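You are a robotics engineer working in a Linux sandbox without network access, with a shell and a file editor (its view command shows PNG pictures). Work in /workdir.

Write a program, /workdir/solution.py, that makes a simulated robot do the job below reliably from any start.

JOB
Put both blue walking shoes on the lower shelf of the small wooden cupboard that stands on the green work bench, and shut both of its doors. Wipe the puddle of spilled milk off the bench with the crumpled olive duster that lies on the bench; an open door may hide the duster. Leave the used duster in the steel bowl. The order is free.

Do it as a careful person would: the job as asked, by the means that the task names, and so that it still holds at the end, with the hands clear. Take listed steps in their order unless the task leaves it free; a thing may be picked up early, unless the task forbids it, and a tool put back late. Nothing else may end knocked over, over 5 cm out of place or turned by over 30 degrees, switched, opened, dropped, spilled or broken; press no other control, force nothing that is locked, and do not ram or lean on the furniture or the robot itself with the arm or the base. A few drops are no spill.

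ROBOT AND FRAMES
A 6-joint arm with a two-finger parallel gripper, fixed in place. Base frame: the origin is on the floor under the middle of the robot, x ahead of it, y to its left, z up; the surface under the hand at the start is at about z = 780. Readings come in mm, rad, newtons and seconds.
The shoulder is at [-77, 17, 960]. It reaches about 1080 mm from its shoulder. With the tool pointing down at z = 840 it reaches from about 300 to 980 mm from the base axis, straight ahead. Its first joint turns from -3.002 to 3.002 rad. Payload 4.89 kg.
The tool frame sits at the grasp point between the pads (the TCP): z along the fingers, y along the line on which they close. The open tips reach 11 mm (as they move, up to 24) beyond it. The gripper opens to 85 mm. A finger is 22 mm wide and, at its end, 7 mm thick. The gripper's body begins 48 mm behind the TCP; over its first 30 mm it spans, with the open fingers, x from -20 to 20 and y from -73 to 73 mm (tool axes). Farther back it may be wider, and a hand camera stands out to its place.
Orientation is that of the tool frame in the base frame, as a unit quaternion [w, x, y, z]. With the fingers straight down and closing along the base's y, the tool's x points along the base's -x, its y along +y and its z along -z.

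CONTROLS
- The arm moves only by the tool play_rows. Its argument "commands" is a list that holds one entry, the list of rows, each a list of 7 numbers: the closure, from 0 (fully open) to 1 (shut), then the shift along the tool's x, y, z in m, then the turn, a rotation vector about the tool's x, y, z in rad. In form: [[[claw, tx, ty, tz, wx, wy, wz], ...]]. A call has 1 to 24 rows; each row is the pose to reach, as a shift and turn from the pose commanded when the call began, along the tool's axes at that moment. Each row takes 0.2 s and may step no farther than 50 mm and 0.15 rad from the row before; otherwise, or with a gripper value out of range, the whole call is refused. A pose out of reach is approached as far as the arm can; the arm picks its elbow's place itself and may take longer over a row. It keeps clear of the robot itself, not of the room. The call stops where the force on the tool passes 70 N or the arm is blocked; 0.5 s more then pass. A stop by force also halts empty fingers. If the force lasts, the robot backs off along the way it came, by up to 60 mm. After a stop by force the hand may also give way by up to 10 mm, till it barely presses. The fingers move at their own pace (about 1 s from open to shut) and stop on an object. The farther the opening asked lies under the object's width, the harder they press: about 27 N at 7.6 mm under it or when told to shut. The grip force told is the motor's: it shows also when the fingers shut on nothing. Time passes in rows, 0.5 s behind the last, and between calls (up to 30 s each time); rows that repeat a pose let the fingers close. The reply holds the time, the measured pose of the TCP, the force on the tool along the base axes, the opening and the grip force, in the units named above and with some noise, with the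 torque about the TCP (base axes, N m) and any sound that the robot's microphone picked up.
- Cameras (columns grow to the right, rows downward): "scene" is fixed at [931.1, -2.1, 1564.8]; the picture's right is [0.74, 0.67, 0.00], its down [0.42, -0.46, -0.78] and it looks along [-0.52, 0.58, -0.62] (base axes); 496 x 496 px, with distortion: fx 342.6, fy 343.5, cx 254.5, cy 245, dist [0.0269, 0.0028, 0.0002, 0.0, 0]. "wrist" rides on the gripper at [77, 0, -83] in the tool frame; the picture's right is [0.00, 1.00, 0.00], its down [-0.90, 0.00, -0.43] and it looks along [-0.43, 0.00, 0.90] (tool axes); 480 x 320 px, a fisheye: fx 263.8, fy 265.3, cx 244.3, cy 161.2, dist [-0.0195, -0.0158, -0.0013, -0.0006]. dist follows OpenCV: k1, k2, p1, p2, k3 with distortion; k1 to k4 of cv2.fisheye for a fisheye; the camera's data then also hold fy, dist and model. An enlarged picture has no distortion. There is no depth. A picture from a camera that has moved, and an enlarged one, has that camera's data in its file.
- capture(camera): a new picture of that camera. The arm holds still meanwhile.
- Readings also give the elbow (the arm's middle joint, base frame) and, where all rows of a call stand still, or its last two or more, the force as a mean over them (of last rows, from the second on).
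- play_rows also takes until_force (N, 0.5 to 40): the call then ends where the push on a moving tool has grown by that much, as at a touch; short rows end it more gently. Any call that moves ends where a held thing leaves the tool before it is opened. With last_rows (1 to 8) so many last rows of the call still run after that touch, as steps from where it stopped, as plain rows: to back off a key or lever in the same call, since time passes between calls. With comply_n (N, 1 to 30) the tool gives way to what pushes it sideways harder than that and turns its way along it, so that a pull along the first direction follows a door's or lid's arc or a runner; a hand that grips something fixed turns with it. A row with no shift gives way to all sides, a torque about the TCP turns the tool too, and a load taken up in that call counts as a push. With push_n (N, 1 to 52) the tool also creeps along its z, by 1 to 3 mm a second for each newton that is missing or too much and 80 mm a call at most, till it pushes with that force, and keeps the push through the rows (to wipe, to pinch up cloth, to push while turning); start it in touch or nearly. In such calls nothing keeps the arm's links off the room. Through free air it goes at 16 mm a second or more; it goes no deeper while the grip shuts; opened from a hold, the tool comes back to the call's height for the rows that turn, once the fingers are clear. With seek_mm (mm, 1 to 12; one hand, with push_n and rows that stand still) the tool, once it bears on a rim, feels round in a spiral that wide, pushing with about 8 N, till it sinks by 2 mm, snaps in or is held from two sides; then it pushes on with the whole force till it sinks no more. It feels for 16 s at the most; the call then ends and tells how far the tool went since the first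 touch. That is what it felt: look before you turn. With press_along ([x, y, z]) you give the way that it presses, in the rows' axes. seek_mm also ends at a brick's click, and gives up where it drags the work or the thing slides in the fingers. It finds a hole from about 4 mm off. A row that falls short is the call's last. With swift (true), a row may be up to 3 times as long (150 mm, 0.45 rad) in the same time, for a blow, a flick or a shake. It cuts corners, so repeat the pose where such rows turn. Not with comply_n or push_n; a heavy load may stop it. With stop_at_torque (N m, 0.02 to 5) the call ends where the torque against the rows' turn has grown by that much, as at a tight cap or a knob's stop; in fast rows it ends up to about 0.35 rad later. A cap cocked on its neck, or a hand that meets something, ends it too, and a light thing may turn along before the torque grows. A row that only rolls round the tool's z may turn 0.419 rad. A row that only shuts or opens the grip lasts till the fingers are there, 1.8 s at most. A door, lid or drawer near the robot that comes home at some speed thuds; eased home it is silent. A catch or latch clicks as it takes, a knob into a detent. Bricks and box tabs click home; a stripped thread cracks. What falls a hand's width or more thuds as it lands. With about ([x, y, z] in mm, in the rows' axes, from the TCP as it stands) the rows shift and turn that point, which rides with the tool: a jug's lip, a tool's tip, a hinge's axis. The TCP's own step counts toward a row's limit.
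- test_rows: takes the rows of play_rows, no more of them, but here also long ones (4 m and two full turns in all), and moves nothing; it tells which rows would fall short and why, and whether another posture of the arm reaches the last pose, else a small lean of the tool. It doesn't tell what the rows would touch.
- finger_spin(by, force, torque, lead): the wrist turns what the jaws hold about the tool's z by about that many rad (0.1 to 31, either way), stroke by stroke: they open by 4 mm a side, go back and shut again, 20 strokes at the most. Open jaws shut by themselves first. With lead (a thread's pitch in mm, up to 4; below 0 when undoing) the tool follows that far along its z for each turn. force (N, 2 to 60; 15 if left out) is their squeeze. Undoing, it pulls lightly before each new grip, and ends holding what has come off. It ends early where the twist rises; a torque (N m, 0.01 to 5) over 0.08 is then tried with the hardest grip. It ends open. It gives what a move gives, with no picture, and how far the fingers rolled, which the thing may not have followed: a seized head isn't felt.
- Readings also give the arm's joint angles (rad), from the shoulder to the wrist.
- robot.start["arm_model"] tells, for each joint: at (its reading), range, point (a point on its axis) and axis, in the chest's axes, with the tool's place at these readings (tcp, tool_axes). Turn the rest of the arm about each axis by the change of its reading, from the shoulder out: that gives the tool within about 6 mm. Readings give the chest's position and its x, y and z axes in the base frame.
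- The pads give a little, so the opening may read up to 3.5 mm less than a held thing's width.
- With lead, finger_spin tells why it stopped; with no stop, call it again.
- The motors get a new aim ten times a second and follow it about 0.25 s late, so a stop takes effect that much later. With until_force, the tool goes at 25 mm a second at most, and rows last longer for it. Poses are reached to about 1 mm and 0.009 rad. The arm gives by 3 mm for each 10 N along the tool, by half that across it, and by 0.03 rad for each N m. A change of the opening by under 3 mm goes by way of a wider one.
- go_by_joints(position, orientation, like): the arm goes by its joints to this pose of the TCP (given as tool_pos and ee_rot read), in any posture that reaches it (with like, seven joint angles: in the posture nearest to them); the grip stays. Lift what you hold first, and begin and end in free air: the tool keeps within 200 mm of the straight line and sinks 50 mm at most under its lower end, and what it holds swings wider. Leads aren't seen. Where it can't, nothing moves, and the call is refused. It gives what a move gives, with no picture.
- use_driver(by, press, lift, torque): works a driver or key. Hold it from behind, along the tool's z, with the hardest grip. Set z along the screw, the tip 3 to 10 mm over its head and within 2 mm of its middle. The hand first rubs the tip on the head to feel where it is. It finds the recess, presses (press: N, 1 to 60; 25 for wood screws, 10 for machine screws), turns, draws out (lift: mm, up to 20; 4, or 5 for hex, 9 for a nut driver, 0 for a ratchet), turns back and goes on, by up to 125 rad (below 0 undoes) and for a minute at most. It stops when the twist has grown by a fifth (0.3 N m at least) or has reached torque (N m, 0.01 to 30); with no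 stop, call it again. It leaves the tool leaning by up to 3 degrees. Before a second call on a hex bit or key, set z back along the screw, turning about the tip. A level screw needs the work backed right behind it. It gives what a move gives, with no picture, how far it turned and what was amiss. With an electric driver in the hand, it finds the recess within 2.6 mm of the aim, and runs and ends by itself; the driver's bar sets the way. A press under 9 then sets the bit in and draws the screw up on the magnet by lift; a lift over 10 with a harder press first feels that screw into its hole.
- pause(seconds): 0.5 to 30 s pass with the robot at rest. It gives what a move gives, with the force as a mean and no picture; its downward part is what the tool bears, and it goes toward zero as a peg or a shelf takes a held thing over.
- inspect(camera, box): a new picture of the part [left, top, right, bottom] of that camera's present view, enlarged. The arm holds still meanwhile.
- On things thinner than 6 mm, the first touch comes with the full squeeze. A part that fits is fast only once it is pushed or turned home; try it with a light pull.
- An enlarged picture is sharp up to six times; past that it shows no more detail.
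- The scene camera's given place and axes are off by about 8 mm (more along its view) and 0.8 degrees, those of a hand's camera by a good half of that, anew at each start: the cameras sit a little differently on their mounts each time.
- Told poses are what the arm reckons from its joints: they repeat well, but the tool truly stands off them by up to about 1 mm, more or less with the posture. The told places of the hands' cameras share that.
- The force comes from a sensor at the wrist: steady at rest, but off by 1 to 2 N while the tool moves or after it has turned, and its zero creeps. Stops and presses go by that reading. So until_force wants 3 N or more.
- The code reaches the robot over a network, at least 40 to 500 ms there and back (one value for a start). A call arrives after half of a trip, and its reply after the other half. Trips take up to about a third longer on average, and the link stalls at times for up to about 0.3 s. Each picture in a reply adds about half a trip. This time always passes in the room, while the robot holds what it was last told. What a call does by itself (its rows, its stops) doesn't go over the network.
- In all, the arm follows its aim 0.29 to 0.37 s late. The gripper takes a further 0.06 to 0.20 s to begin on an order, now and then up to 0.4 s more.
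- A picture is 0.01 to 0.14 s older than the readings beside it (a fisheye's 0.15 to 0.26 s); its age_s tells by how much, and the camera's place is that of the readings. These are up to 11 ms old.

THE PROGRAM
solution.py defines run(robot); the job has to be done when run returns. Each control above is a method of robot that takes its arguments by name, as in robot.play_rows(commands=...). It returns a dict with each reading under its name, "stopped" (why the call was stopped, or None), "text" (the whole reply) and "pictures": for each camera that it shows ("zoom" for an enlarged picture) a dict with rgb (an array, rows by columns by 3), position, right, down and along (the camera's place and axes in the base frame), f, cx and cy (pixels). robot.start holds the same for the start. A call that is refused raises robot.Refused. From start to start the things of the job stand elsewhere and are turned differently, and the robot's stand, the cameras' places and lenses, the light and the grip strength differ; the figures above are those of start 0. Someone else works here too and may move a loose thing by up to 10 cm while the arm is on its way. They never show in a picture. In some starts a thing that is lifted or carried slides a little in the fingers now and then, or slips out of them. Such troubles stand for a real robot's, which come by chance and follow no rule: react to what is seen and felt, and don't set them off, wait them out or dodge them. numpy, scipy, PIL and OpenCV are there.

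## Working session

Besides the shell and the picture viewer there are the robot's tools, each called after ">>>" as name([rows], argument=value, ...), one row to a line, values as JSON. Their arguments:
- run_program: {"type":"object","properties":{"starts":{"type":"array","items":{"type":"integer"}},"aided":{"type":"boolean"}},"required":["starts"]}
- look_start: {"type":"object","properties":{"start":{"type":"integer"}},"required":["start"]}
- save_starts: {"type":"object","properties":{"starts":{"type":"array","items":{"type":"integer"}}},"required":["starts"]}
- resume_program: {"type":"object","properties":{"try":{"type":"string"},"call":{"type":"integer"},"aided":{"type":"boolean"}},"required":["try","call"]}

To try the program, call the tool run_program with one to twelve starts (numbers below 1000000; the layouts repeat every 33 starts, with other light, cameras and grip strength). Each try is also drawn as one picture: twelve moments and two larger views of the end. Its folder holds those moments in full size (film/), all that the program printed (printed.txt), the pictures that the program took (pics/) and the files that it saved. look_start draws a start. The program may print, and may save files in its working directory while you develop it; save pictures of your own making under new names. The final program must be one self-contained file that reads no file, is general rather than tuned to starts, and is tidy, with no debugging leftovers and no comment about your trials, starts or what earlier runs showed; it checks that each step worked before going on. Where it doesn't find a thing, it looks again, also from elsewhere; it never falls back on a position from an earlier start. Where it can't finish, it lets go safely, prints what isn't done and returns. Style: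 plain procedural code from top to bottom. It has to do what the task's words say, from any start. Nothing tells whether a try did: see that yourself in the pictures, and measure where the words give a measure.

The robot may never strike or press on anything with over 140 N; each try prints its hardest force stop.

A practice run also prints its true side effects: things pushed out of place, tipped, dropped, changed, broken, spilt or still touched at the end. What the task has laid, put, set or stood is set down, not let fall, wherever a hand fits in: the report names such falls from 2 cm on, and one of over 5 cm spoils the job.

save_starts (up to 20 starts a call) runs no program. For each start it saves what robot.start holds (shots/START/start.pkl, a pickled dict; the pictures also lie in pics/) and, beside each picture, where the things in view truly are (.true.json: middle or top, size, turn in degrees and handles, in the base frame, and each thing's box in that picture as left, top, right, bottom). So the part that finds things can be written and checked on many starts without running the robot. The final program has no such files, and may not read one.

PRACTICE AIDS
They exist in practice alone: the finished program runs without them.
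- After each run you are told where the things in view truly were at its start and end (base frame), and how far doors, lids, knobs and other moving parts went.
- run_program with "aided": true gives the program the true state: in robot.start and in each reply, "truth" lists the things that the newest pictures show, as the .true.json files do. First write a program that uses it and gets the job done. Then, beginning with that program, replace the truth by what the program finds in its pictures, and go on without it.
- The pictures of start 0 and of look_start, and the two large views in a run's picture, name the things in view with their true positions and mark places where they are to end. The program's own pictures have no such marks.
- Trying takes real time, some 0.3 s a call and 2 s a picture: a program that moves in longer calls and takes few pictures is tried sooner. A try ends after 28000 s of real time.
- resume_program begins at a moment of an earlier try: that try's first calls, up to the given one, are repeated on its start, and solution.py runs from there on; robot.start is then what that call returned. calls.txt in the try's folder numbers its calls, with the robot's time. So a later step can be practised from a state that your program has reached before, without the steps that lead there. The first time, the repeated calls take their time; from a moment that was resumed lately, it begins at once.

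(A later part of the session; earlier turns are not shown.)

```bash
cd /workdir && ls -la . parts tmp runs && cat parts/p1.py
```

```text
.:
total 40
drwxr-xr-x  8 agent agent 4096 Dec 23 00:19 .
drwxr-xr-x 22 root  root  4096 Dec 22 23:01 ..
drwxr-xr-x  2 agent agent 4096 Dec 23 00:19 parts
drwxr-xr-x  2 agent agent 4096 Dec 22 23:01 pics
drwxr-xr-x  8 agent agent 4096 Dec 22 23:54 runs
drwxr-xr-x 42 agent agent 4096 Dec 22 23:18 shots
-rw-r--r--  1 agent agent 4363 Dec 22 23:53 solution.py
drwxr-xr-x  3 agent agent 4096 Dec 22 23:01 start0
drwxr-xr-x  2 agent agent 4096 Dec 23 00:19 tmp

parts:
total 40
drwxr-xr-x 2 agent agent  4096 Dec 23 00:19 .
drwxr-xr-x 8 agent agent  4096 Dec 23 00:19 ..
-rw-r--r-- 1 agent agent 17558 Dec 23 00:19 p1.py
-rw-r--r-- 1 agent agent  9151 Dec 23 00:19 p3.py

runs:
total 32
drwxr-xr-x 8 agent agent 4096 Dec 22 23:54 .
drwxr-xr-x 8 agent agent 4096 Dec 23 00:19 ..
drwxr-xr-x 3 agent agent 4096 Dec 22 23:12 002_start1
drwxr-xr-x 4 agent agent 4096 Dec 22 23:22 004_start3
drwxr-xr-x 4 agent agent 4096 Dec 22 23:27 005_start3
drwxr-xr-x 4 agent agent 4096 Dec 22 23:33 006_start3
drwxr-xr-x 4 agent agent 4096 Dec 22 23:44 007_start3
drwxr-xr-x 4 agent agent 4096 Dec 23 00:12 008_start3

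tmp:
total 15956
drwxr-xr-x 2 agent agent    4096 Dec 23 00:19 .
drwxr-xr-x 8 agent agent    4096 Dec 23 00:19 ..
-rw-r--r-- 1 agent agent 2531153 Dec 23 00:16 a.png
-rw-r--r-- 1 agent agent   28418 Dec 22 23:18 all.txt
-rw-r--r-- 1 agent agent    3412 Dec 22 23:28 base.py
-rw-r--r-- 1 agent agent    3167 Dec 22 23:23 cam.py
-rw-r--r-- 1 agent agent    1629 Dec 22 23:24 carve.py
-rw-r--r-- 1 agent agent    1548 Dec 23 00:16 col.py
-rw-r--r-- 1 agent agent     176 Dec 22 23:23 fix3.npy
-rw-r--r-- 1 agent agent 3413862 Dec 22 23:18 m0.png
-rw-r--r-- 1 agent agent 3484494 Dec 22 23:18 m18.png
-rw-r--r-- 1 agent agent 3315046 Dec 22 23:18 m27.png
-rw-r--r-- 1 agent agent 3486137 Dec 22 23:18 m9.png
-rw-r--r-- 1 agent agent    1019 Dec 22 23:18 mont.py
-rw-r--r-- 1 agent agent    1242 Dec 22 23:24 ov.py
-rw-r--r-- 1 agent agent    4552 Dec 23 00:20 pa.txt
-rw-r--r-- 1 agent agent    4317 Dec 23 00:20 pb.txt
-rw-r--r-- 1 agent agent    1507 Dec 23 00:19 plantest.py
-rw-r--r-- 1 agent agent    1078 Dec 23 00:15 stand.py
-rw-r--r-- 1 agent agent     433 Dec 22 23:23 tile.py
-rw-r--r-- 1 agent agent    1285 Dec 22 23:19 truth.py
"""Shelve both blue shoes, shut the cupboard, wipe up the milk, leave the duster in the bowl.

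Lengths are in mm and angles in degrees, joint angles in rad. Once the cupboard is found,
all is reckoned in its frame: the origin on the floor midway between the hinges, x to the
right, y into the cupboard.

A hand pose is (x, y, z, heading, tilt): the fingers lean from straight down by the tilt
toward the heading, and they close level, across the heading.
A shoe is (x, y, heading): its middle, and the way that its toe points.
A solid is (x, y, heading, half length, half width, rounding, bottom, top).
"""
from itertools import product

import cv2
import numpy as np
from scipy import ndimage
from scipy.optimize import least_squares, minimize
from scipy.sparse.csgraph import dijkstra
from scipy.spatial.transform import Rotation

UP = np.array([0.0, 0.0, 1.0])
BENCH = 780.0                       # height of the bench
SHELF, SHELF_FRONT = 798.0, 11.0    # height and front edge of the lower shelf
CUPBOARD_TOP = 1240.0
HINGE, DOOR_WIDTH, DOOR_HALF = 270.0, 268.0, 9.0
LEFT, RIGHT = -1, 1
BOWL_RADIUS, BOWL_RIM = 85.0, 846.0
SHOE_HALF = 125.0
OPEN = 85.0
HAND_CAMERA, CAMERA_LEAN = np.array([77.0, 0.0, -84.0]), 25.5
CARRY = 40.0                        # a carried shoe's sole over the bench
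STOWED = 32.0                       # least y of any part of a shelved shoe

state = {}


# ---------------------------------------------------------------- geometry

def toward(heading):
    """Level unit vectors for headings."""
    angle = np.radians(heading)
    return np.stack([np.cos(angle), np.sin(angle), np.zeros_like(angle)], -1)


def turned(heading):
    """The matrix of a turn about the vertical."""
    return np.column_stack([toward(heading), toward(heading + 90.0), UP])


def wrapped(angle):
    return (angle + 180.0) % 360.0 - 180.0


def grid(*values):
    """Every combination of the values, one in each row."""
    return np.array(list(product(*values)), float)


def hand_axes(poses):
    """The tool's x, y and z axes, as columns, for hand poses."""
    ahead, tilt = toward(poses[..., 3]), np.radians(poses[..., 4:5])
    x = -ahead * np.cos(tilt) - UP * np.sin(tilt)
    z = ahead * np.sin(tilt) - UP * np.cos(tilt)
    return np.stack([x, np.cross(z, x), z], -1)


def shifted(poses, by):
    """Hand poses moved without a turn."""
    moved = np.array(poses, float)
    moved[..., :3] += by
    return moved


def block(x0, x1, y0, y1, bottom, top):
    return [(x0 + x1) / 2, (y0 + y1) / 2, 0, (x1 - x0) / 2, (y1 - y0) / 2, 0, bottom, top]


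def post(x, y, radius, bottom, top):
    return [x, y, 0, 0, 0, radius, bottom, top]


def door_point(side, angle, along, out):
    """The place so far along a door from its hinge, and so far out of its middle plane."""
    cos, sin = np.cos(np.radians(angle)), np.sin(np.radians(angle))
    return np.stack([side * (HINGE - along * cos + out * sin), -along * sin - out * cos], -1)


def door_solids(side, angle):
    """A door's leaf and its handle."""
    leaf, handle = door_point(side, angle, DOOR_WIDTH / 2, 0), door_point(side, angle, 220, 25)
    return [[*leaf, side * angle, DOOR_WIDTH / 2, DOOR_HALF, 0, BENCH + 4, CUPBOARD_TOP - 20],
            [*handle, side * angle, 8, 22, 0, 905, 1055]]


def carcass_solids():
    """The cupboard's sides, its back, its laden upper shelf and its top."""
    return [block(-280, -262, SHELF_FRONT, 390, BENCH, CUPBOARD_TOP),
            block(262, 280, SHELF_FRONT, 390, BENCH, CUPBOARD_TOP),
            block(-280, 280, 375, 390, BENCH, CUPBOARD_TOP),
            block(-280, 280, 38, 390, 1012, CUPBOARD_TOP),
            block(-280, 280, -DOOR_HALF, 390, CUPBOARD_TOP - 18, CUPBOARD_TOP)]


def cupboard_solids():
    doors = [solid for side, angle in state["doors"].items() for solid in door_solids(side, angle)]
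    return carcass_solids() + doors


def shoe_solids(shoe):
    """A standing shoe's rear and front."""
    floor = SHELF if shoe[1] > SHELF_FRONT else BENCH
    rear, front = shoe[:2] - 45 * toward(shoe[2])[:2], shoe[:2] + 58 * toward(shoe[2])[:2]
    return [[*rear, shoe[2], 45, 0, 35, floor, floor + 78],
            [*front, shoe[2], 24, 0, 44, floor, floor + 64]]


def room_solids(shoes=None, doors=True):
    """What the arm has to keep off: its own stand, the furniture, the bowl and the shoes."""
    solids = [block(-1500, 1500, state["bench_front"], 450, 0, BENCH)]
    for x, y, heading, *shape in ([10, -44, 0, 145, 180, 0, 0, 797], post(60, 0, 66, 797, 1030),
                                  post(-92, -158, 30, 797, 1500),
                                  [-50, -160, 15, 45, 125, 0, 1480, 1580]):
        solids.append([*from_base([x, y, 0])[:2], heading - state["yaw"], *shape])
    if not state["doors"]:
        return solids + [block(-1500, 1500, -1500, 1500, 0, BENCH)]
    solids += cupboard_solids() if doors else carcass_solids()
    solids += [block(-280, 280, SHELF_FRONT, 390, BENCH, SHELF),
               block(-1500, -280, 0, 450, BENCH, 1080), block(280, 1500, 0, 450, BENCH, 1080),
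               block(-280, 280, 30, 390, CUPBOARD_TOP, CUPBOARD_TOP + 40)]
    if state["bowl"] is not None:
        solids.append(post(*state["bowl"], BOWL_RADIUS + 3, BENCH, BOWL_RIM))
    for shoe in state["shoes"] if shoes is None else shoes:
        solids += shoe_solids(shoe)
    return solids


def distance_to(points, solids):
    """How far points lie from the nearest of the solids; negative inside."""
    x, y, heading, length, width, rounding, bottom, top = np.array(solids, np.float32).T
    points = np.asarray(points, np.float32)
    dx, dy, z = points[..., 0:1] - x, points[..., 1:2] - y, points[..., 2:3]
    cos, sin = np.cos(np.radians(heading)), np.sin(np.radians(heading))

    def beyond(a, b):
        outside = np.sqrt(np.maximum(a, 0) ** 2 + np.maximum(b, 0) ** 2)
        return outside + np.minimum(np.maximum(a, b), 0)

    flat = beyond(abs(dx * cos + dy * sin) - length, abs(dy * cos - dx * sin) - width) - rounding
    return beyond(flat, np.maximum(bottom - z, z - top)).min(-1)


def ray_lengths(origin, rays, solids):
    """How far rays go till they meet one of the (unrounded) solids; infinite if never."""
    nearest = np.full(rays.shape[:-1], np.inf)
    for x, y, heading, length, width, _, bottom, top in solids:
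        axes = turned(heading)
        start, way = (origin - [x, y, (bottom + top) / 2]) @ axes, rays @ axes + 1e-9
        enter, leave = 0.0, np.inf
        for k, half in enumerate((length, width, (top - bottom) / 2)):
            one, two = (-half - start[..., k]) / way[..., k], (half - start[..., k]) / way[..., k]
            enter = np.maximum(enter, np.minimum(one, two))
            leave = np.minimum(leave, np.maximum(one, two))
        nearest = np.where(enter < leave, np.minimum(nearest, enter), nearest)
    return nearest


def from_base(point):
    return (np.asarray(point, float) - state["origin"]) @ turned(state["yaw"])


# ---------------------------------------------------------------- the arm's shape and reach

def measure_arm(start):
    """The links' lengths and the joints' ranges, from the robot's model of itself."""
    model = start["arm_model"]
    point, left = np.array(model["point"]), np.array(model["axis"][1])

    def span(i, j):
        step = point[j] - point[i]
        return np.linalg.norm(step - left * (step @ left))

    return {"foot": point[0] + start["chest position"], "upper": span(1, 3), "fore": span(3, 4),
            "side": (point[5] - point[0]) @ left,
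            "link": (point[6] - point[5]) @ -np.array(model["axis"][5]),
            "hand": (np.array(model["tcp"]) - point[5]) @ np.array(model["axis"][6]),
            "range": np.delete(np.array(model["range"]), 2, 0)}


def posture(poses):
    """For hand poses: the joint angles, the joints' places, and the reach to spare."""
    arm, axes = state["arm"], hand_axes(poses)
    foot, upper, fore = from_base(arm["foot"]), arm["upper"], arm["fore"]
    x, z = axes[..., 0], axes[..., 2]
    wrist = poses[:, :3] - arm["hand"] * z
    out = wrist - foot
    swing = np.degrees(np.arctan2(out[:, 1], out[:, 0])
                       - np.arcsin(np.minimum(arm["side"] / np.hypot(out[:, 0], out[:, 1]), 1)))
    ahead, left = toward(swing), toward(swing + 90)
    bend = np.arccos((z * left).sum(1).clip(-0.9999, 0.9999))
    link = np.cross(z, left) / np.sin(bend)[:, None]
    knuckle = wrist - arm["link"] * link
    forearm_end = knuckle - arm["side"] * left
    far, high = ((forearm_end - foot) * ahead).sum(1), forearm_end[:, 2] - foot[2]
    stretch = np.hypot(far, high)
    fold = np.arccos(((stretch ** 2 - upper ** 2 - fore ** 2) / (2 * upper * fore)).clip(-1, 1))
    lift = np.arctan2(far, high) - np.arctan2(fore * np.sin(fold), upper + fore * np.cos(fold))
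    pitch = lift + fold - np.arctan2(-link[:, 2], (link * ahead).sum(1))
    roll = np.arctan2(-(x * np.cross(z, link)).sum(1), -(x * link).sum(1))
    elbow = foot + upper * (np.sin(lift)[:, None] * ahead + np.cos(lift)[:, None] * UP)
    angles = np.column_stack([np.radians(wrapped(swing + state["yaw"])), lift, fold, pitch, bend,
                              roll])
    places = {"shoulder": foot + arm["side"] * left, "upper_end": elbow + arm["side"] * left,
              "elbow": elbow, "forearm_end": forearm_end, "knuckle": knuckle, "wrist": wrist}
    return angles, places, upper + fore - stretch


def hand_balls(opening):
    """Balls (x, y, z, radius in the tool frame) that fill the hand; the fingertips come first."""
    half, tip = opening / 2, 24 - 13 * (opening / OPEN) ** 3
    balls = [[x, side * (half + 2), tip - back, 7]
             for x in (-5, 5) for side in (-1, 1) for back in (7, 20)]
    for side in (-1, 1):
        balls += [[0, side * (half + 4), tip - 42, 16], [0, side * (0.5 * half + 33), -62, 20]]
    balls += [[0, 0, -72, 26], [0, 0, -105, 41], [0, 0, -145, 41], [0, 0, -190, 42],
              [0, 0, -270, 42], [82, 0, -93, 24], [55, 0, -98, 12], [-46, 0, -85, 28]]
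    return np.array(balls, float)


def clearance(poses, solids, opening=OPEN, load=None, tips=True):
    """The least room that arm, hand and load have at each pose; joint limits count as walls."""
    poses = np.atleast_2d(poses)
    angles, at, spare = posture(poses)
    balls = hand_balls(opening)[0 if tips else 8:]
    hand_count = len(balls)
    if load is not None:
        balls = np.vstack([balls, load])
    centres = poses[:, None, :3] + balls[:, :3] @ hand_axes(poses).transpose(0, 2, 1)
    links = [("wrist", "knuckle", (0, 0.5, 1, 1.35), 44), ("knuckle", "forearm_end", (0.5, 1.2), 44),
             ("forearm_end", "elbow", (0, 0.15, 0.3, 0.45, 0.6, 0.75), 46),
             ("elbow", "upper_end", (0, 0.5, 1), 66), ("upper_end", "shoulder", (0.25, 0.5), 56)]
    on_links = [at[a] + part * (at[b] - at[a]) for a, b, parts, _ in links for part in parts]
    centres = np.concatenate([centres, np.stack(on_links, 1)], 1)
    radii = np.r_[balls[:, 3], [radius for _, _, parts, radius in links for _ in parts]]
    room = (distance_to(centres, solids) - radii).min(1)

    near_tool = slice(0, len(balls) + 4)
    for a, b, radius, part in (("shoulder", "upper_end", 62, near_tool),
                               ("elbow", "forearm_end", 46, slice(0, hand_count))):
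        along, to = (at[b] - at[a])[:, None], centres[:, part] - at[a][:, None]
        share = ((to * along).sum(2) / (along * along).sum(2)).clip(0, 1)
        apart = np.linalg.norm(to - share[..., None] * along, axis=2)
        room = np.minimum(room, (apart - radii[part] - radius).min(1))
    if load is not None:
        middle = centres[:, hand_count:len(balls), 1].mean(1)
        room = np.minimum(room, middle - state["bench_front"] - 25)

    low, high = state["arm"]["range"].T.copy()
    low[2], low[4], high[4] = -1, 0.35, 2.6
    in_range = np.minimum(angles - low, high - angles).min(1)
    return np.minimum(room, np.minimum(200 * in_range, 4 * spare))


# ---------------------------------------------------------------- routes

def apart(a, b):
    """How far two hand poses lie apart, a degree counting as 3 mm."""
    return np.linalg.norm((np.asarray(a) - b) * [1, 1, 1, 3, 3], axis=-1)


def between(a, b, step=12.0):
    """Poses on the straight way from a to b, with both ends."""
    return np.linspace(a, b, int(apart(a, b) / step) + 2)


def unwound(poses):
    """The same poses with the headings counted as the last joint has to turn for them."""
    poses = np.array(poses, float)
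    angles = posture(np.atleast_2d(poses))[0]
    natural = np.degrees(angles[:, 0] - angles[:, 5]) - state["yaw"]
    natural = natural.reshape(poses.shape[:-1])
    poses[..., 3] = natural + wrapped(poses[..., 3] - natural)
    return poses


def find_route(start, goal, room_at, stops, margin):
    """The shortest chain of straight moves by way of some of the stops, or None.

    The margin shrinks near an end that has less room itself."""
    ends = unwound([start, goal])
    end_room = room_at(ends)

    def has_room(poses):
        wanted = np.minimum(margin, (end_room - 2 + 0.15 * apart(poses[:, None], ends)).min(1))
        return room_at(poses) >= wanted

    if has_room(between(*ends)).all():
        return ends
    stops = unwound(stops)
    nodes = np.vstack([ends, stops[has_room(stops)][:160]])
    length = apart(nodes[:, None], nodes) + 15
    linked = length <= np.sort(length, 1)[:, min(18, len(nodes) - 1), None]
    linked[:2] = True
    length[~(linked | linked.T)] = 0
    checked = set()
    for _ in range(500):
        before = dijkstra(length, indices=1, return_predecessors=True)[1]
        if before[0] < 0:
            return None
        chain = [0]
        while chain[-1] != 1:
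            chain.append(before[chain[-1]])
        for i, j in zip(chain, chain[1:]):
            if (i, j) not in checked and not has_room(between(nodes[i], nodes[j])).all():
                length[i, j] = length[j, i] = 0
                break
            checked.add((i, j))
        else:
            return nodes[chain]
    return None


def free_route(start, goal, solids, opening, load=None):
    """A route through the air, well over whatever lies on the bench."""
    ends, random = unwound([start, goal]), state["random"]
    stops = [shifted(end, rise * UP - back * toward(90.0)) for end in ends
             for rise, back in product((0, 50, 120, 220, 400), (0, 80, 200)) if rise or back]
    low, high = ends.min(0) - [250, 250, 0, 35, 20], ends.max(0) + [250, 150, 0, 35, 15]
    low[2], high[2] = BENCH + 150, CUPBOARD_TOP + 150
    stops = np.vstack([stops, random.uniform(low, high, (500, 5))])
    for margin in (22, 10):
        route = find_route(start, goal, lambda poses: clearance(poses, solids, opening, load),
                           stops, margin)
        if route is not None:
            return route
    return None


# ---------------------------------------------------------------- moving

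def keep(reading):
    """Note a reply; "stopped" tells whether its call ended early."""
    state["reading"] = reading
    return reading


def tool_now():
    """The tool's place and axes as last read."""
    w, x, y, z = state["reading"]["ee_rot"]
    axes = Rotation.from_quat([x, y, z, w]).as_matrix()
    return from_base(state["reading"]["tool_pos"]), turned(state["yaw"]).T @ axes


def hand_now():
    place, axes = tool_now()
    heading = np.degrees(np.arctan2(-axes[0, 1], axes[1, 1]))
    tilt = np.degrees(np.arctan2(axes[:, 2] @ toward(heading), -axes[2, 2]))
    return unwound([*place, heading, tilt])


def width_now():
    return state["reading"]["width"]


def play(poses, **options):
    """Run through poses, one for each row. Tells whether all rows ran to their end."""
    closure = 1 - state["opening"] / OPEN
    for first in range(0, len(poses), 24):
        part = np.array(poses[first:first + 24])
        place, axes = tool_now()
        shifts = (part[:, :3] - place) @ axes / 1000
        turns = Rotation.from_matrix(axes.T @ hand_axes(part)).as_rotvec()
        rows = np.column_stack([np.full(len(part), closure), shifts, turns])
        if keep(state["robot"].play_rows(commands=[rows.tolist()], **options))["stopped"]:
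            return False
    return True


def follow(route, step=42.0, **options):
    """Move from here through the poses of a route. Tells whether the hand got to its end."""
    poses, last = [], hand_now()
    for pose in np.atleast_2d(route).astype(float):
        pose[3] = unwound(pose)[3]
        if apart(last, pose) > 4:
            poses += [*between(last, pose, min(step, 22.0) if apart(last, pose) < 60 else step)[1:]]
            poses += [pose]
        else:
            poses += [] if poses else [pose]
        last = pose
    return play(fine_turns(poses), **options) and apart(hand_now(), last) < 12


def fine_turns(poses):
    """The same way, with more rows wherever one row would turn the tool too far."""
    rows, last = [], hand_now()
    for pose in poses:
        count = int(np.hypot(*(pose - last)[3:]) / 7.5) + 1
        rows += [*np.linspace(last, pose, count + 1)[1:]]
        last = pose
    return rows


def set_opening(opening):
    state["opening"] = opening
    play([hand_now()])


def travel(goal, load=None):
    """Go to a pose by a clear route. Tells whether the hand got there."""
    for _ in range(2):
        route = free_route(hand_now(), goal, room_solids(), width_now(), load)
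        if route is None:
            return False
        if follow(route[1:]):
            return True
    return False
```

```bash
cd /workdir && cat parts/p3.py && cat tmp/cam.py tmp/truth.py tmp/plantest.py tmp/base.py
```

```text
# ---------------------------------------------------------------- planning for the shoes

# A grip is (place along the shoe, height over its sole, lean toward the toe, camera at the toe).
SHELVING_GRIPS = [(-88, 46, 35, 0), (-90, 46, 45, 0), (-85, 46, 25, 0)]
TURNING_GRIPS = [(along, 38 + abs(lean) / 3, lean, flipped)
                 for lean, along in ((0, -35), (0, -60), (0, -85), (15, -55), (-20, -55), (-20, -85))
                 for flipped in (0, 1)] + [(-85, 46, 25, 1)] + SHELVING_GRIPS


def grip_poses(shoes, grip, floor=BENCH):
    """The hand poses that hold shoes by a grip, their soles at the height of the floor."""
    along, height, lean, flipped = grip
    shoes = np.asarray(shoes, float)
    poses = np.zeros(shoes.shape[:-1] + (5,))
    poses[..., :2] = shoes[..., :2] + along * toward(shoes[..., 2])[..., :2]
    poses[..., 2:] = [floor + height, 180 * flipped, -lean if flipped else lean]
    poses[..., 3] += shoes[..., 2]
    return poses


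def held_shoe(pose, grip):
    """Where the shoe is that a hand holds by this grip."""
    heading = pose[..., 3:4] - 180 * grip[3]
    return np.concatenate([pose[..., :2] - grip[0] * toward(heading[..., 0])[..., :2], heading], -1)


def shoe_balls(grip):
    """Balls in the tool frame that fill a shoe held by this grip."""
    along, radius = [-90, -55, -20, 15, 45, 70, 92], [35, 35, 35, 39, 44, 43, 35]
    pose = grip_poses([0, 0, 0], grip, 0)
    centres = np.column_stack([along, np.zeros(7), np.full(7, 39)])
    return np.column_stack([(centres - pose[:3]) @ hand_axes(pose), radius])


def shoe_front(shoes):
    """The least y of any part of each shoe."""
    rise = np.sin(np.radians(shoes[..., 2]))
    return shoes[..., 1] + np.minimum(-91 * rise - 34, 82 * rise - 43)


def shoe_back(shoes):
    """The greatest y of any part of each shoe."""
    rise = np.sin(np.radians(shoes[..., 2]))
    return shoes[..., 1] + np.maximum(-91 * rise + 34, 82 * rise + 43)


def way_in(poses, solids):
    """For each grip pose: the best place to come to it from, and the least room on that way."""
    poses = np.atleast_2d(poses)
    back = -hand_axes(poses)[..., 2]
    level = back * [1, 1, 0]
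    best, best_room = poses.copy(), np.full(len(poses), -np.inf)
    for way, bonus in ((back * 110, 6), (back * 50 + UP * 55, 3), (UP * 90, 0),
                       (level * 130 + UP * 45, 0)):
        room = np.min([clearance(shifted(poses, way * part), solids) for part in (0, 0.35, 0.7, 1)], 0)
        clear_of_shoe = np.broadcast_to(way, back.shape)[:, 2] + np.linalg.norm(level, axis=1) * 60 > 70
        better = clear_of_shoe & (np.minimum(room, 15) + bonus * (room > 10) > best_room)
        best[better], best_room[better] = shifted(poses, way)[better], np.minimum(room, 15)[better]
        best_room[better] += bonus * (room[better] > 10)
    return best, best_room


def push_poses(shoes, lean):
    """The hand poses at which the fingertips just touch the heels of shoes on the shelf."""
    tip = 24 * np.sin(np.radians(lean))
    return grip_poses(shoes, (-SHOE_HALF - tip, 52, lean, 0), SHELF)


def pushed_home(shoes):
    """Where shoes stand once they are pushed along their length far enough into the cupboard."""
    rise = np.maximum(np.sin(np.radians(shoes[..., 2:3])), 0.3)
    way = np.maximum(STOWED + 12 - shoe_front(shoes)[..., None], 0) / rise
    return shoes + way * toward(shoes[..., 2])


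def shelf_places(grip, others):
    """The places on the shelf where this grip can set a shoe down, the best first, with costs."""
    heels = grid(np.arange(-190, 191, 15), np.arange(60, -46, -15), (90, 83, 76, 97, 104))
    shoes = heels + SHOE_HALF * toward(heels[:, 2])
    solids, home = room_solids(others), pushed_home(shoes)
    raised = [solid for solid in solids if solid[7] > SHELF]
    poses, load = grip_poses(shoes, grip, SHELF), shoe_balls(grip)
    room = np.min([clearance(poses, solids), clearance(poses, raised, load=load),
                   clearance(shifted(poses, UP * (BENCH + CARRY - SHELF)), raised, load=load),
                   clearance(shifted(poses, -60 * toward(shoes[:, 2]) + 25 * UP), solids)], 0)
    pushing = np.max([clearance(push_poses(home, lean), solids, 30) for lean in (40, 55)], 0)
    toes = home[:, None, :] * [1, 1, 0] + [[[0, 0, SHELF + 39]]] \
        + np.array([-90, 0, 45, 85])[:, None] * toward(home[:, 2])[:, None]
    beside = (distance_to(toes, raised) - [35, 36, 44, 40]).min(1)
    push = np.linalg.norm(home - shoes, axis=1)
    usable = (room >= 10) & (beside >= 12) & ((push == 0) | (pushing >= 8))
    wanted = np.clip(from_base(state["arm"]["foot"])[0] / 2 - 60, -200, 80)
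    first = all(other[1] < SHELF_FRONT for other in others)
    cost = (abs(heels[:, 0] - wanted) * (1.0 if first else 0.15) + 0.6 * push + 35 * (push > 0)
            + 1.2 * abs(heels[:, 2] - 90) + 0.2 * abs(heels[:, 1] - 60)
            - 2 * np.minimum(room, 22) - np.minimum(beside, 35))
    order = np.argsort(np.where(usable, cost, np.inf))[:usable.sum()]
    return shoes[order], cost[order]


def carry_route(shoe, place, grip, solids, height):
    """A level route for a held shoe, or None."""
    random, load = state["random"], shoe_balls(grip)
    ends = unwound(grip_poses([shoe, place], grip, BENCH + height))
    headings = held_shoe(ends, grip)[:, 2]
    low, high = [-300, state["bench_front"], headings.min() - 25], [330, 0, headings.max() + 25]
    near = [end + random.normal(0, [45, 45, 14], (45, 3)) for end in (shoe, place)]
    backed = [place - far * toward(place[2]) for far in (60, 120, 180, 240, 300)]
    stops = grip_poses(np.vstack([backed, *near, random.uniform(low, high, (600, 3))]), grip,
                       BENCH + height)
    return find_route(*ends, lambda poses: clearance(poses, solids, 66, load), stops, 14)


def route_length(route):
    return apart(route[1:], route[:-1]).sum()


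def plan_shelving(shoe, others, places, litter, height):
    """The best way to take a shoe straight to the shelf: (cost, grip, place, route), or None."""
    solids, plans = room_solids(others) + litter, []
    for grip in SHELVING_GRIPS:
        spots, costs = places[grip]
        room = way_in(grip_poses(shoe, grip), solids)[1][0]
        if len(spots) and room >= 8:
            plans.append((costs[0] - 2 * room + 5 * SHELVING_GRIPS.index(grip), grip, spots[0]))
    for cost, grip, place in sorted(plans, key=lambda plan: plan[0]):
        route = carry_route(shoe, place, grip, solids, height)
        if route is not None:
            return cost + 0.1 * route_length(route), grip, place, route
    return None


def plan_turning(shoe, others, places, litter, height):
    """A way to set a shoe down on the bench so that it can be shelved from there, or None."""
    solids = room_solids(others) + litter
    raised = [solid for solid in solids if solid[7] > BENCH]
    spots = grid(np.arange(-180, 221, 40), np.arange(state["bench_front"] + 110, -130, 40),
                 (90, 60, 120, 30, 150, 0))
    cost = np.full(len(spots), np.inf)
    for grip in SHELVING_GRIPS:
        if len(places[grip][0]):
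            poses = grip_poses(spots, grip)
            room = np.minimum(way_in(poses, solids)[1],
                              clearance(poses, raised, load=shoe_balls(grip)) - 8)
            to_shelf = np.linalg.norm((spots - places[grip][0][0]) * [1, 0.5, 2], axis=1)
            cost = np.minimum(cost, np.where(room >= 13, places[grip][1][0] + 0.3 * to_shelf, np.inf))
    spots, cost = spots[np.isfinite(cost)], cost[np.isfinite(cost)]
    plans = []
    for rank, grip in enumerate(TURNING_GRIPS):
        pick = unwound(grip_poses(shoe, grip))
        room = way_in(pick, solids)[1][0]
        if room >= 3 and len(spots):
            poses = unwound(grip_poses(spots, grip))
            total = cost + 0.15 * apart(poses, pick) - 6 * min(room, 15) + 2 * rank
            total[way_in(poses, solids)[1] < 12] = np.inf
            plans += [(total[k] + 12 * n, grip, spots[k]) for n, k in enumerate(np.argsort(total)[:15:3])
                      if np.isfinite(total[k])]
    for cost, grip, spot in sorted(plans, key=lambda plan: plan[0])[:10]:
        route = carry_route(shoe, spot, grip, solids, height)
        if route is not None and plan_shelving(spot, others, places, litter, CARRY):
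            return cost + 0.1 * route_length(route), grip, spot, route
    return None


def plan_move(shoes):
    """Which shoe to move next and how: (shoe, other shoes, grip, place, route), or None."""
    choices = []
    for shoe in shoes:
        others = [other for other in shoes if other is not shoe]
        if shoe[1] < SHELF_FRONT + 25:
            choices.append((shoe, others, {grip: shelf_places(grip, others) for grip in SHELVING_GRIPS}))
    for litter, height in ((state["litter"], CARRY), ([], CARRY), ([], 100)):
        for planner in (plan_shelving, plan_turning):
            plans = [(planner(*choice, litter, height), choice) for choice in choices]
            plans = [(plan[0], *choice[:2], *plan[1:]) for plan, choice in plans if plan]
            if plans:
                return min(plans, key=lambda plan: plan[0])[1:]
    return None
import numpy as np, cv2, json, glob
from scipy.spatial.transform import Rotation as Rot
from scipy.optimize import least_squares
def loadpic(f):
    p=json.load(open(f[:-4]+'.json'))
    for k in ('position','right','down','along','dist'):
        if k in p:p[k]=np.array(p[k],float)
    p['rgb']=cv2.imread(f)[...,::-1].copy(); return p
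def pose(p,fix=None):
    R=np.column_stack([p['right'],p['down'],p['along']]);c=np.array(p['position'],float)
    if fix is not None: c=c+R@fix[:3]; R=R@Rot.from_rotvec(fix[3:]).as_matrix()
    return c,R
def project(p,X,fix=None):
    c,R=pose(p,fix); Y=(np.asarray(X,float)-c)@R
    r=np.hypot(Y[...,0],Y[...,1])+1e-9; d=p.get('dist',np.zeros(5))
    if p.get('model')=='fisheye':
        t=np.arctan2(r,Y[...,2]); t=np.minimum(t,1.5); s=t*(1+d[0]*t**2+d[1]*t**4+d[2]*t**6+d[3]*t**8)/r
    else:
        z=np.maximum(Y[...,2],1); a=(r/z)**2; s=(1+d[0]*a+d[1]*a*a)/z
    return np.stack([p['cx']+p['f']*s*Y[...,0],p['cy']+p.get('fy',p['f'])*s*Y[...,1]],-1)
def rays(p,uv,fix=None):
    c,R=pose(p,fix); uv=np.asarray(uv,float)
    x=(uv[...,0]-p['cx'])/p['f'];y=(uv[...,1]-p['cy'])/p.get('fy',p['f']); r=np.hypot(x,y)+1e-9; d=p.get('dist',np.zeros(5)); t=r.copy()
    if p.get('model')=='fisheye':
        for _ in range(8): t=r/(1+d[0]*t**2+d[1]*t**4+d[2]*t**6+d[3]*t**8)
        D=np.stack([x/r*np.sin(t),y/r*np.sin(t),np.cos(t)],-1)
    else:
        for _ in range(8): t=r/(1+d[0]*t**2+d[1]*t**4)
        D=np.stack([x/r*t,y/r*t,np.ones_like(t)],-1); D/=np.linalg.norm(D,axis=-1,keepdims=True)
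    return c,D@R.T
def onplane(p,uv,z,fix=None):
    c,D=rays(p,uv,fix); return c+D*((z-c[2])/D[...,2])[...,None]
def calib(P,verbose=True):
    sift=cv2.SIFT_create(contrastThreshold=0.01); F=[]
    for p in P:
        g=cv2.cvtColor(p['rgb'],cv2.COLOR_RGB2GRAY); m=np.full(g.shape,255,np.uint8); m[200:,:170]=0;m[200:,310:]=0
        k,d=sift.detectAndCompute(g,m); F.append((np.array([a.pt for a in k]),d))
    M=[]
    for i in range(len(P)):
        for j in range(i):
            if np.linalg.norm(P[i]['position']-P[j]['position'])<30: continue
            mm=[a for a,b in cv2.BFMatcher().knnMatch(F[i][1],F[j][1],k=2) if a.distance<0.8*b.distance]
            if mm: M.append((i,j,F[i][0][[a.queryIdx for a in mm]],F[j][0][[a.trainIdx for a in mm]]))
    def res(x):
        out=[]
        for i,j,a,b in M:
            c1,d1=rays(P[i],a,x);c2,d2=rays(P[j],b,x); t=(c2-c1)/np.linalg.norm(c2-c1)
            e=np.cross(d1,d2)@t; out.append(264*e/np.sqrt((np.cross(d1,t)**2).sum(1)+(np.cross(d2,t)**2).sum(1)))
        return np.concatenate(out)
    sc=np.array([3,3,3,.005,.005,.005]); x=np.zeros(6)
    for thr in (6,2.5,1.2):
        ok=abs(res(x))<thr
        s=least_squares(lambda y:np.r_[res(y*sc)[ok]/0.5,y],x/sc,loss='soft_l1'); x=s.x*sc
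        if verbose: print(ok.sum(),len(ok),x[:3].round(2),np.degrees(x[3:]).round(3),np.median(abs(res(x)[ok])).round(3),(np.sqrt(np.diag(np.linalg.inv(s.jac.T@s.jac)))*sc).round(4))
    return x
if __name__=='__main__':
    P=[loadpic(f) for f in sorted(glob.glob('runs/004_start3/pics/*wrist.png'))]
    x=calib(P); np.save('tmp/fix3.npy',x)
    calib(P[:5]); calib(P[8:])
import pickle, numpy as np, json
def load(s):
    d=pickle.load(open(f'/workdir/shots/{s}/start.pkl','rb'))
    T={}
    for c in ('scene','wrist'):
        for t in json.load(open(f'/workdir/shots/{s}/pics/000_{c}.true.json'))['things']:
            T[(t['name'],tuple(t.get('centre',t.get('top'))))]=t
    return d,list(T.values())
def frame(T):
    L=[t for t in T if t['name'].startswith('left small')][0]['pivot']
    R=[t for t in T if t['name'].startswith('right small')][0]['pivot']
    L=np.array(L);R=np.array(R)
    o=(L+R)/2; u=(R-L)/np.linalg.norm(R-L); v=np.array([-u[1],u[0],0])
    return o,np.array([u,v,[0,0,1]])
if __name__=='__main__':
  for s in range(40):
    d,T=load(s)
    o,A=frame(T); yaw=np.degrees(np.arctan2(A[0,1],A[0,0]))
    f=lambda p: np.round(A@(np.array(p)-o))[:2].astype(int).tolist()
    out=f'{s} yaw {yaw:.0f} base {f([0,0,0])} j1 {f([60,0,0])} cam {f(d["pictures"]["scene"]["position"])} tool {f(d["tool_pos"])}'
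    for t in T:
        if 'shoe' in t['name']: out+=f' | sh {f(t["centre"])} {(t["yaw"]-yaw+180)%360-180:.0f}'
    for t in T:
        if 'bowl' in t['name']: out+=f' | bowl {f(t["centre"])}'
        if 'duster' in t['name']: out+=f' | d {f(t["centre"])}'
        if 'door' in t['name']: out+=f' | {t["now"]:.0f}'
    print(out)
import sys,time; sys.path.insert(0,'tmp')
import truth
exec(open('parts/p1.py').read()); exec(open('parts/p3.py').read())
np.set_printoptions(precision=0,suppress=True,linewidth=200)
def setup(s):
    d,T=truth.load(s); o,A=truth.frame(T); yaw=np.degrees(np.arctan2(A[0,1],A[0,0]))
    state.clear(); state.update(origin=o,yaw=yaw,arm=measure_arm(d),doors={-1:95.,1:80.},bench_front=-550.,random=np.random.default_rng(0),reading=d,opening=85)
    state['bowl']=[from_base(t['centre'])[:2] for t in T if 'bowl' in t['name']][0]
    state['shoes']=[np.r_[from_base(t['centre'])[:2],wrapped(t['yaw']-yaw)] for t in T if t['name']=='walking shoe']
    state['litter']=[post(-240,-385,50,780,825),[400,-224,20,48,18,0,780,825]]
    return d
if __name__=='__main__':
  for s in map(int,sys.argv[1:]):
    d=setup(s); out=f'{s} foot {from_base(state["arm"]["foot"])[:2]}'
    q=posture(hand_now()[None])[0][0]; assert abs(q-np.delete(d['joint angles'],2)).max()<0.012,(q,d['joint angles'])
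    for k in range(6):
        if all(x[1]>40 for x in state['shoes']): break
        t=time.time(); p=plan_move(state['shoes'])
        if p is None: out+=f'\n   FAIL {time.time()-t:.1f}s'; break
        shoe,others,grip,place,route=p
        out+=f'\n   {shoe} -> {place} heel {shoe_front(place):.0f} grip {np.array(grip)} n{len(route)} len {route_length(route):.0f} z{route[0,2]-grip[1]-780:.0f} {time.time()-t:.1f}s'
        state['shoes']=others+[pushed_home(place) if place[1]>40 else place]
    print(out,flush=True)
import numpy as np, cv2, pickle, time
from scipy.spatial.transform import Rotation as Rot
S={}
def quat_R(q): return Rot.from_quat([q[1],q[2],q[3],q[0]]).as_matrix()
def note(r):
    S['r']=r
    if 'truth' in r and r['truth']: S['truth']=r['truth']
    return r
def init(robot):
    S['robot']=robot; r=note(robot.start)
    S['p']=np.array(r['tool_pos']);S['R']=quat_R(r['ee_rot']);S['g']=0.0
def sync():
    r=S['r'];S['p']=np.array(r['tool_pos']);S['R']=quat_R(r['ee_rot'])
def tool_R(heading,tilt,flip):
    """heading deg: direction to which the fingers lean; flip: camera on the far/top side"""
    h,t=np.radians(heading),np.radians(tilt)
    f=np.array([np.cos(h),np.sin(h),0]);up=np.array([0,0,1.])
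    z=f*np.sin(t)-up*np.cos(t); x=-(f*np.cos(t)+up*np.sin(t))
    if flip:x=-x
    return np.column_stack([x,np.cross(z,x),z])
def go(p=None,R=None,g=None,step=45,turn=0.14,hold=0,say=False,**kw):
    p=S['p'] if p is None else np.array(p,float); R=S['R'] if R is None else R
    if g is not None:S['g']=g
    p0,R0=S['p'],S['R']; w=Rot.from_matrix(R0.T@R).as_rotvec()
    n=int(max(1,np.ceil(np.linalg.norm(p-p0)/step),np.ceil(np.linalg.norm(w)/turn)))
    P=[(p0+(p-p0)*k/n,R0@Rot.from_rotvec(w*k/n).as_matrix()) for k in range(1,n+1)]
    P+=[P[-1]]*hold
    return path(P,say=say,**kw)
def path(P,say=False,**kw):
    for i in range(0,len(P),24):
        rows=[[S['g'],*(S['R'].T@(a-S['p'])/1000),*Rot.from_matrix(S['R'].T@b).as_rotvec()] for a,b in P[i:i+24]]
        r=note(S['robot'].play_rows(commands=[[[float(v) for v in x] for x in rows]],**kw))
        S['p'],S['R']=P[i:i+24][-1]
        e=np.array(r['tool_pos'])-S['p']; ew=Rot.from_matrix(quat_R(r['ee_rot'])@S['R'].T).as_rotvec()
        if say: print(r['text'])
        print('t %.1f pos'%r['time_s'],r['tool_pos'],'err',e.round(1),ew.round(3),'F',r['contact_force'],'T',r['wrist_torque'],'w',r['width'],r['grasp_force'],'q',np.round(r['joint angles'],2),(r['stopped'] or '')[:90],[l for l in r['text'].split('\n') if l.split(':')[0] not in ('time_s','tool_pos','ee_rot','contact_force','wrist_torque','width','grasp_force','joint angles','elbow','chest position','chest axes') and not l.startswith('joints allow') and not l.startswith('stopped')],[k for k in r if k not in S['robot'].start and not k.startswith('joints allow')])
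        if r['stopped'] or np.linalg.norm(e)>6: sync(); return r
    return r
def frame(T):
    L=np.array([t for t in T if t['name'].startswith('left small')][0]['pivot'])
    R=np.array([t for t in T if t['name'].startswith('right small')][0]['pivot'])
    o=(L+R)/2; u=(R-L)/np.linalg.norm(R-L); v=np.array([-u[1],u[0],0])
    return o,np.array([u,v,[0,0,1]]).T,np.degrees(np.arctan2(u[1],u[0]))
def project(p,X):
    R=np.column_stack([p['right'],p['down'],p['along']]);Y=(np.asarray(X,float)-p['position'])@R
    return np.array([p['cx']+p['f']*Y[0]/Y[2],p['cy']+p['f']*Y[1]/Y[2]])
def zoom(X,half=60,show=None):
    u=project(S['robot'].start['pictures']['scene'],X).clip(half,496-half)
    r=S['robot'].inspect(camera='scene',box=[int(u[0]-half),int(u[1]-half),int(u[0]+half),int(u[1]+half)])
    T=r.get('truth') or []
    if T: S['truth']=T
    if show: print('   ',[{k:v for k,v in t.items() if k in('centre','yaw','tilt','foot_top_z','now','top_z','corners','lies_open')} for t in T if show in t['name']])
    return r
def hd(h): return np.array([np.cos(np.radians(h)),np.sin(np.radians(h)),0])
```

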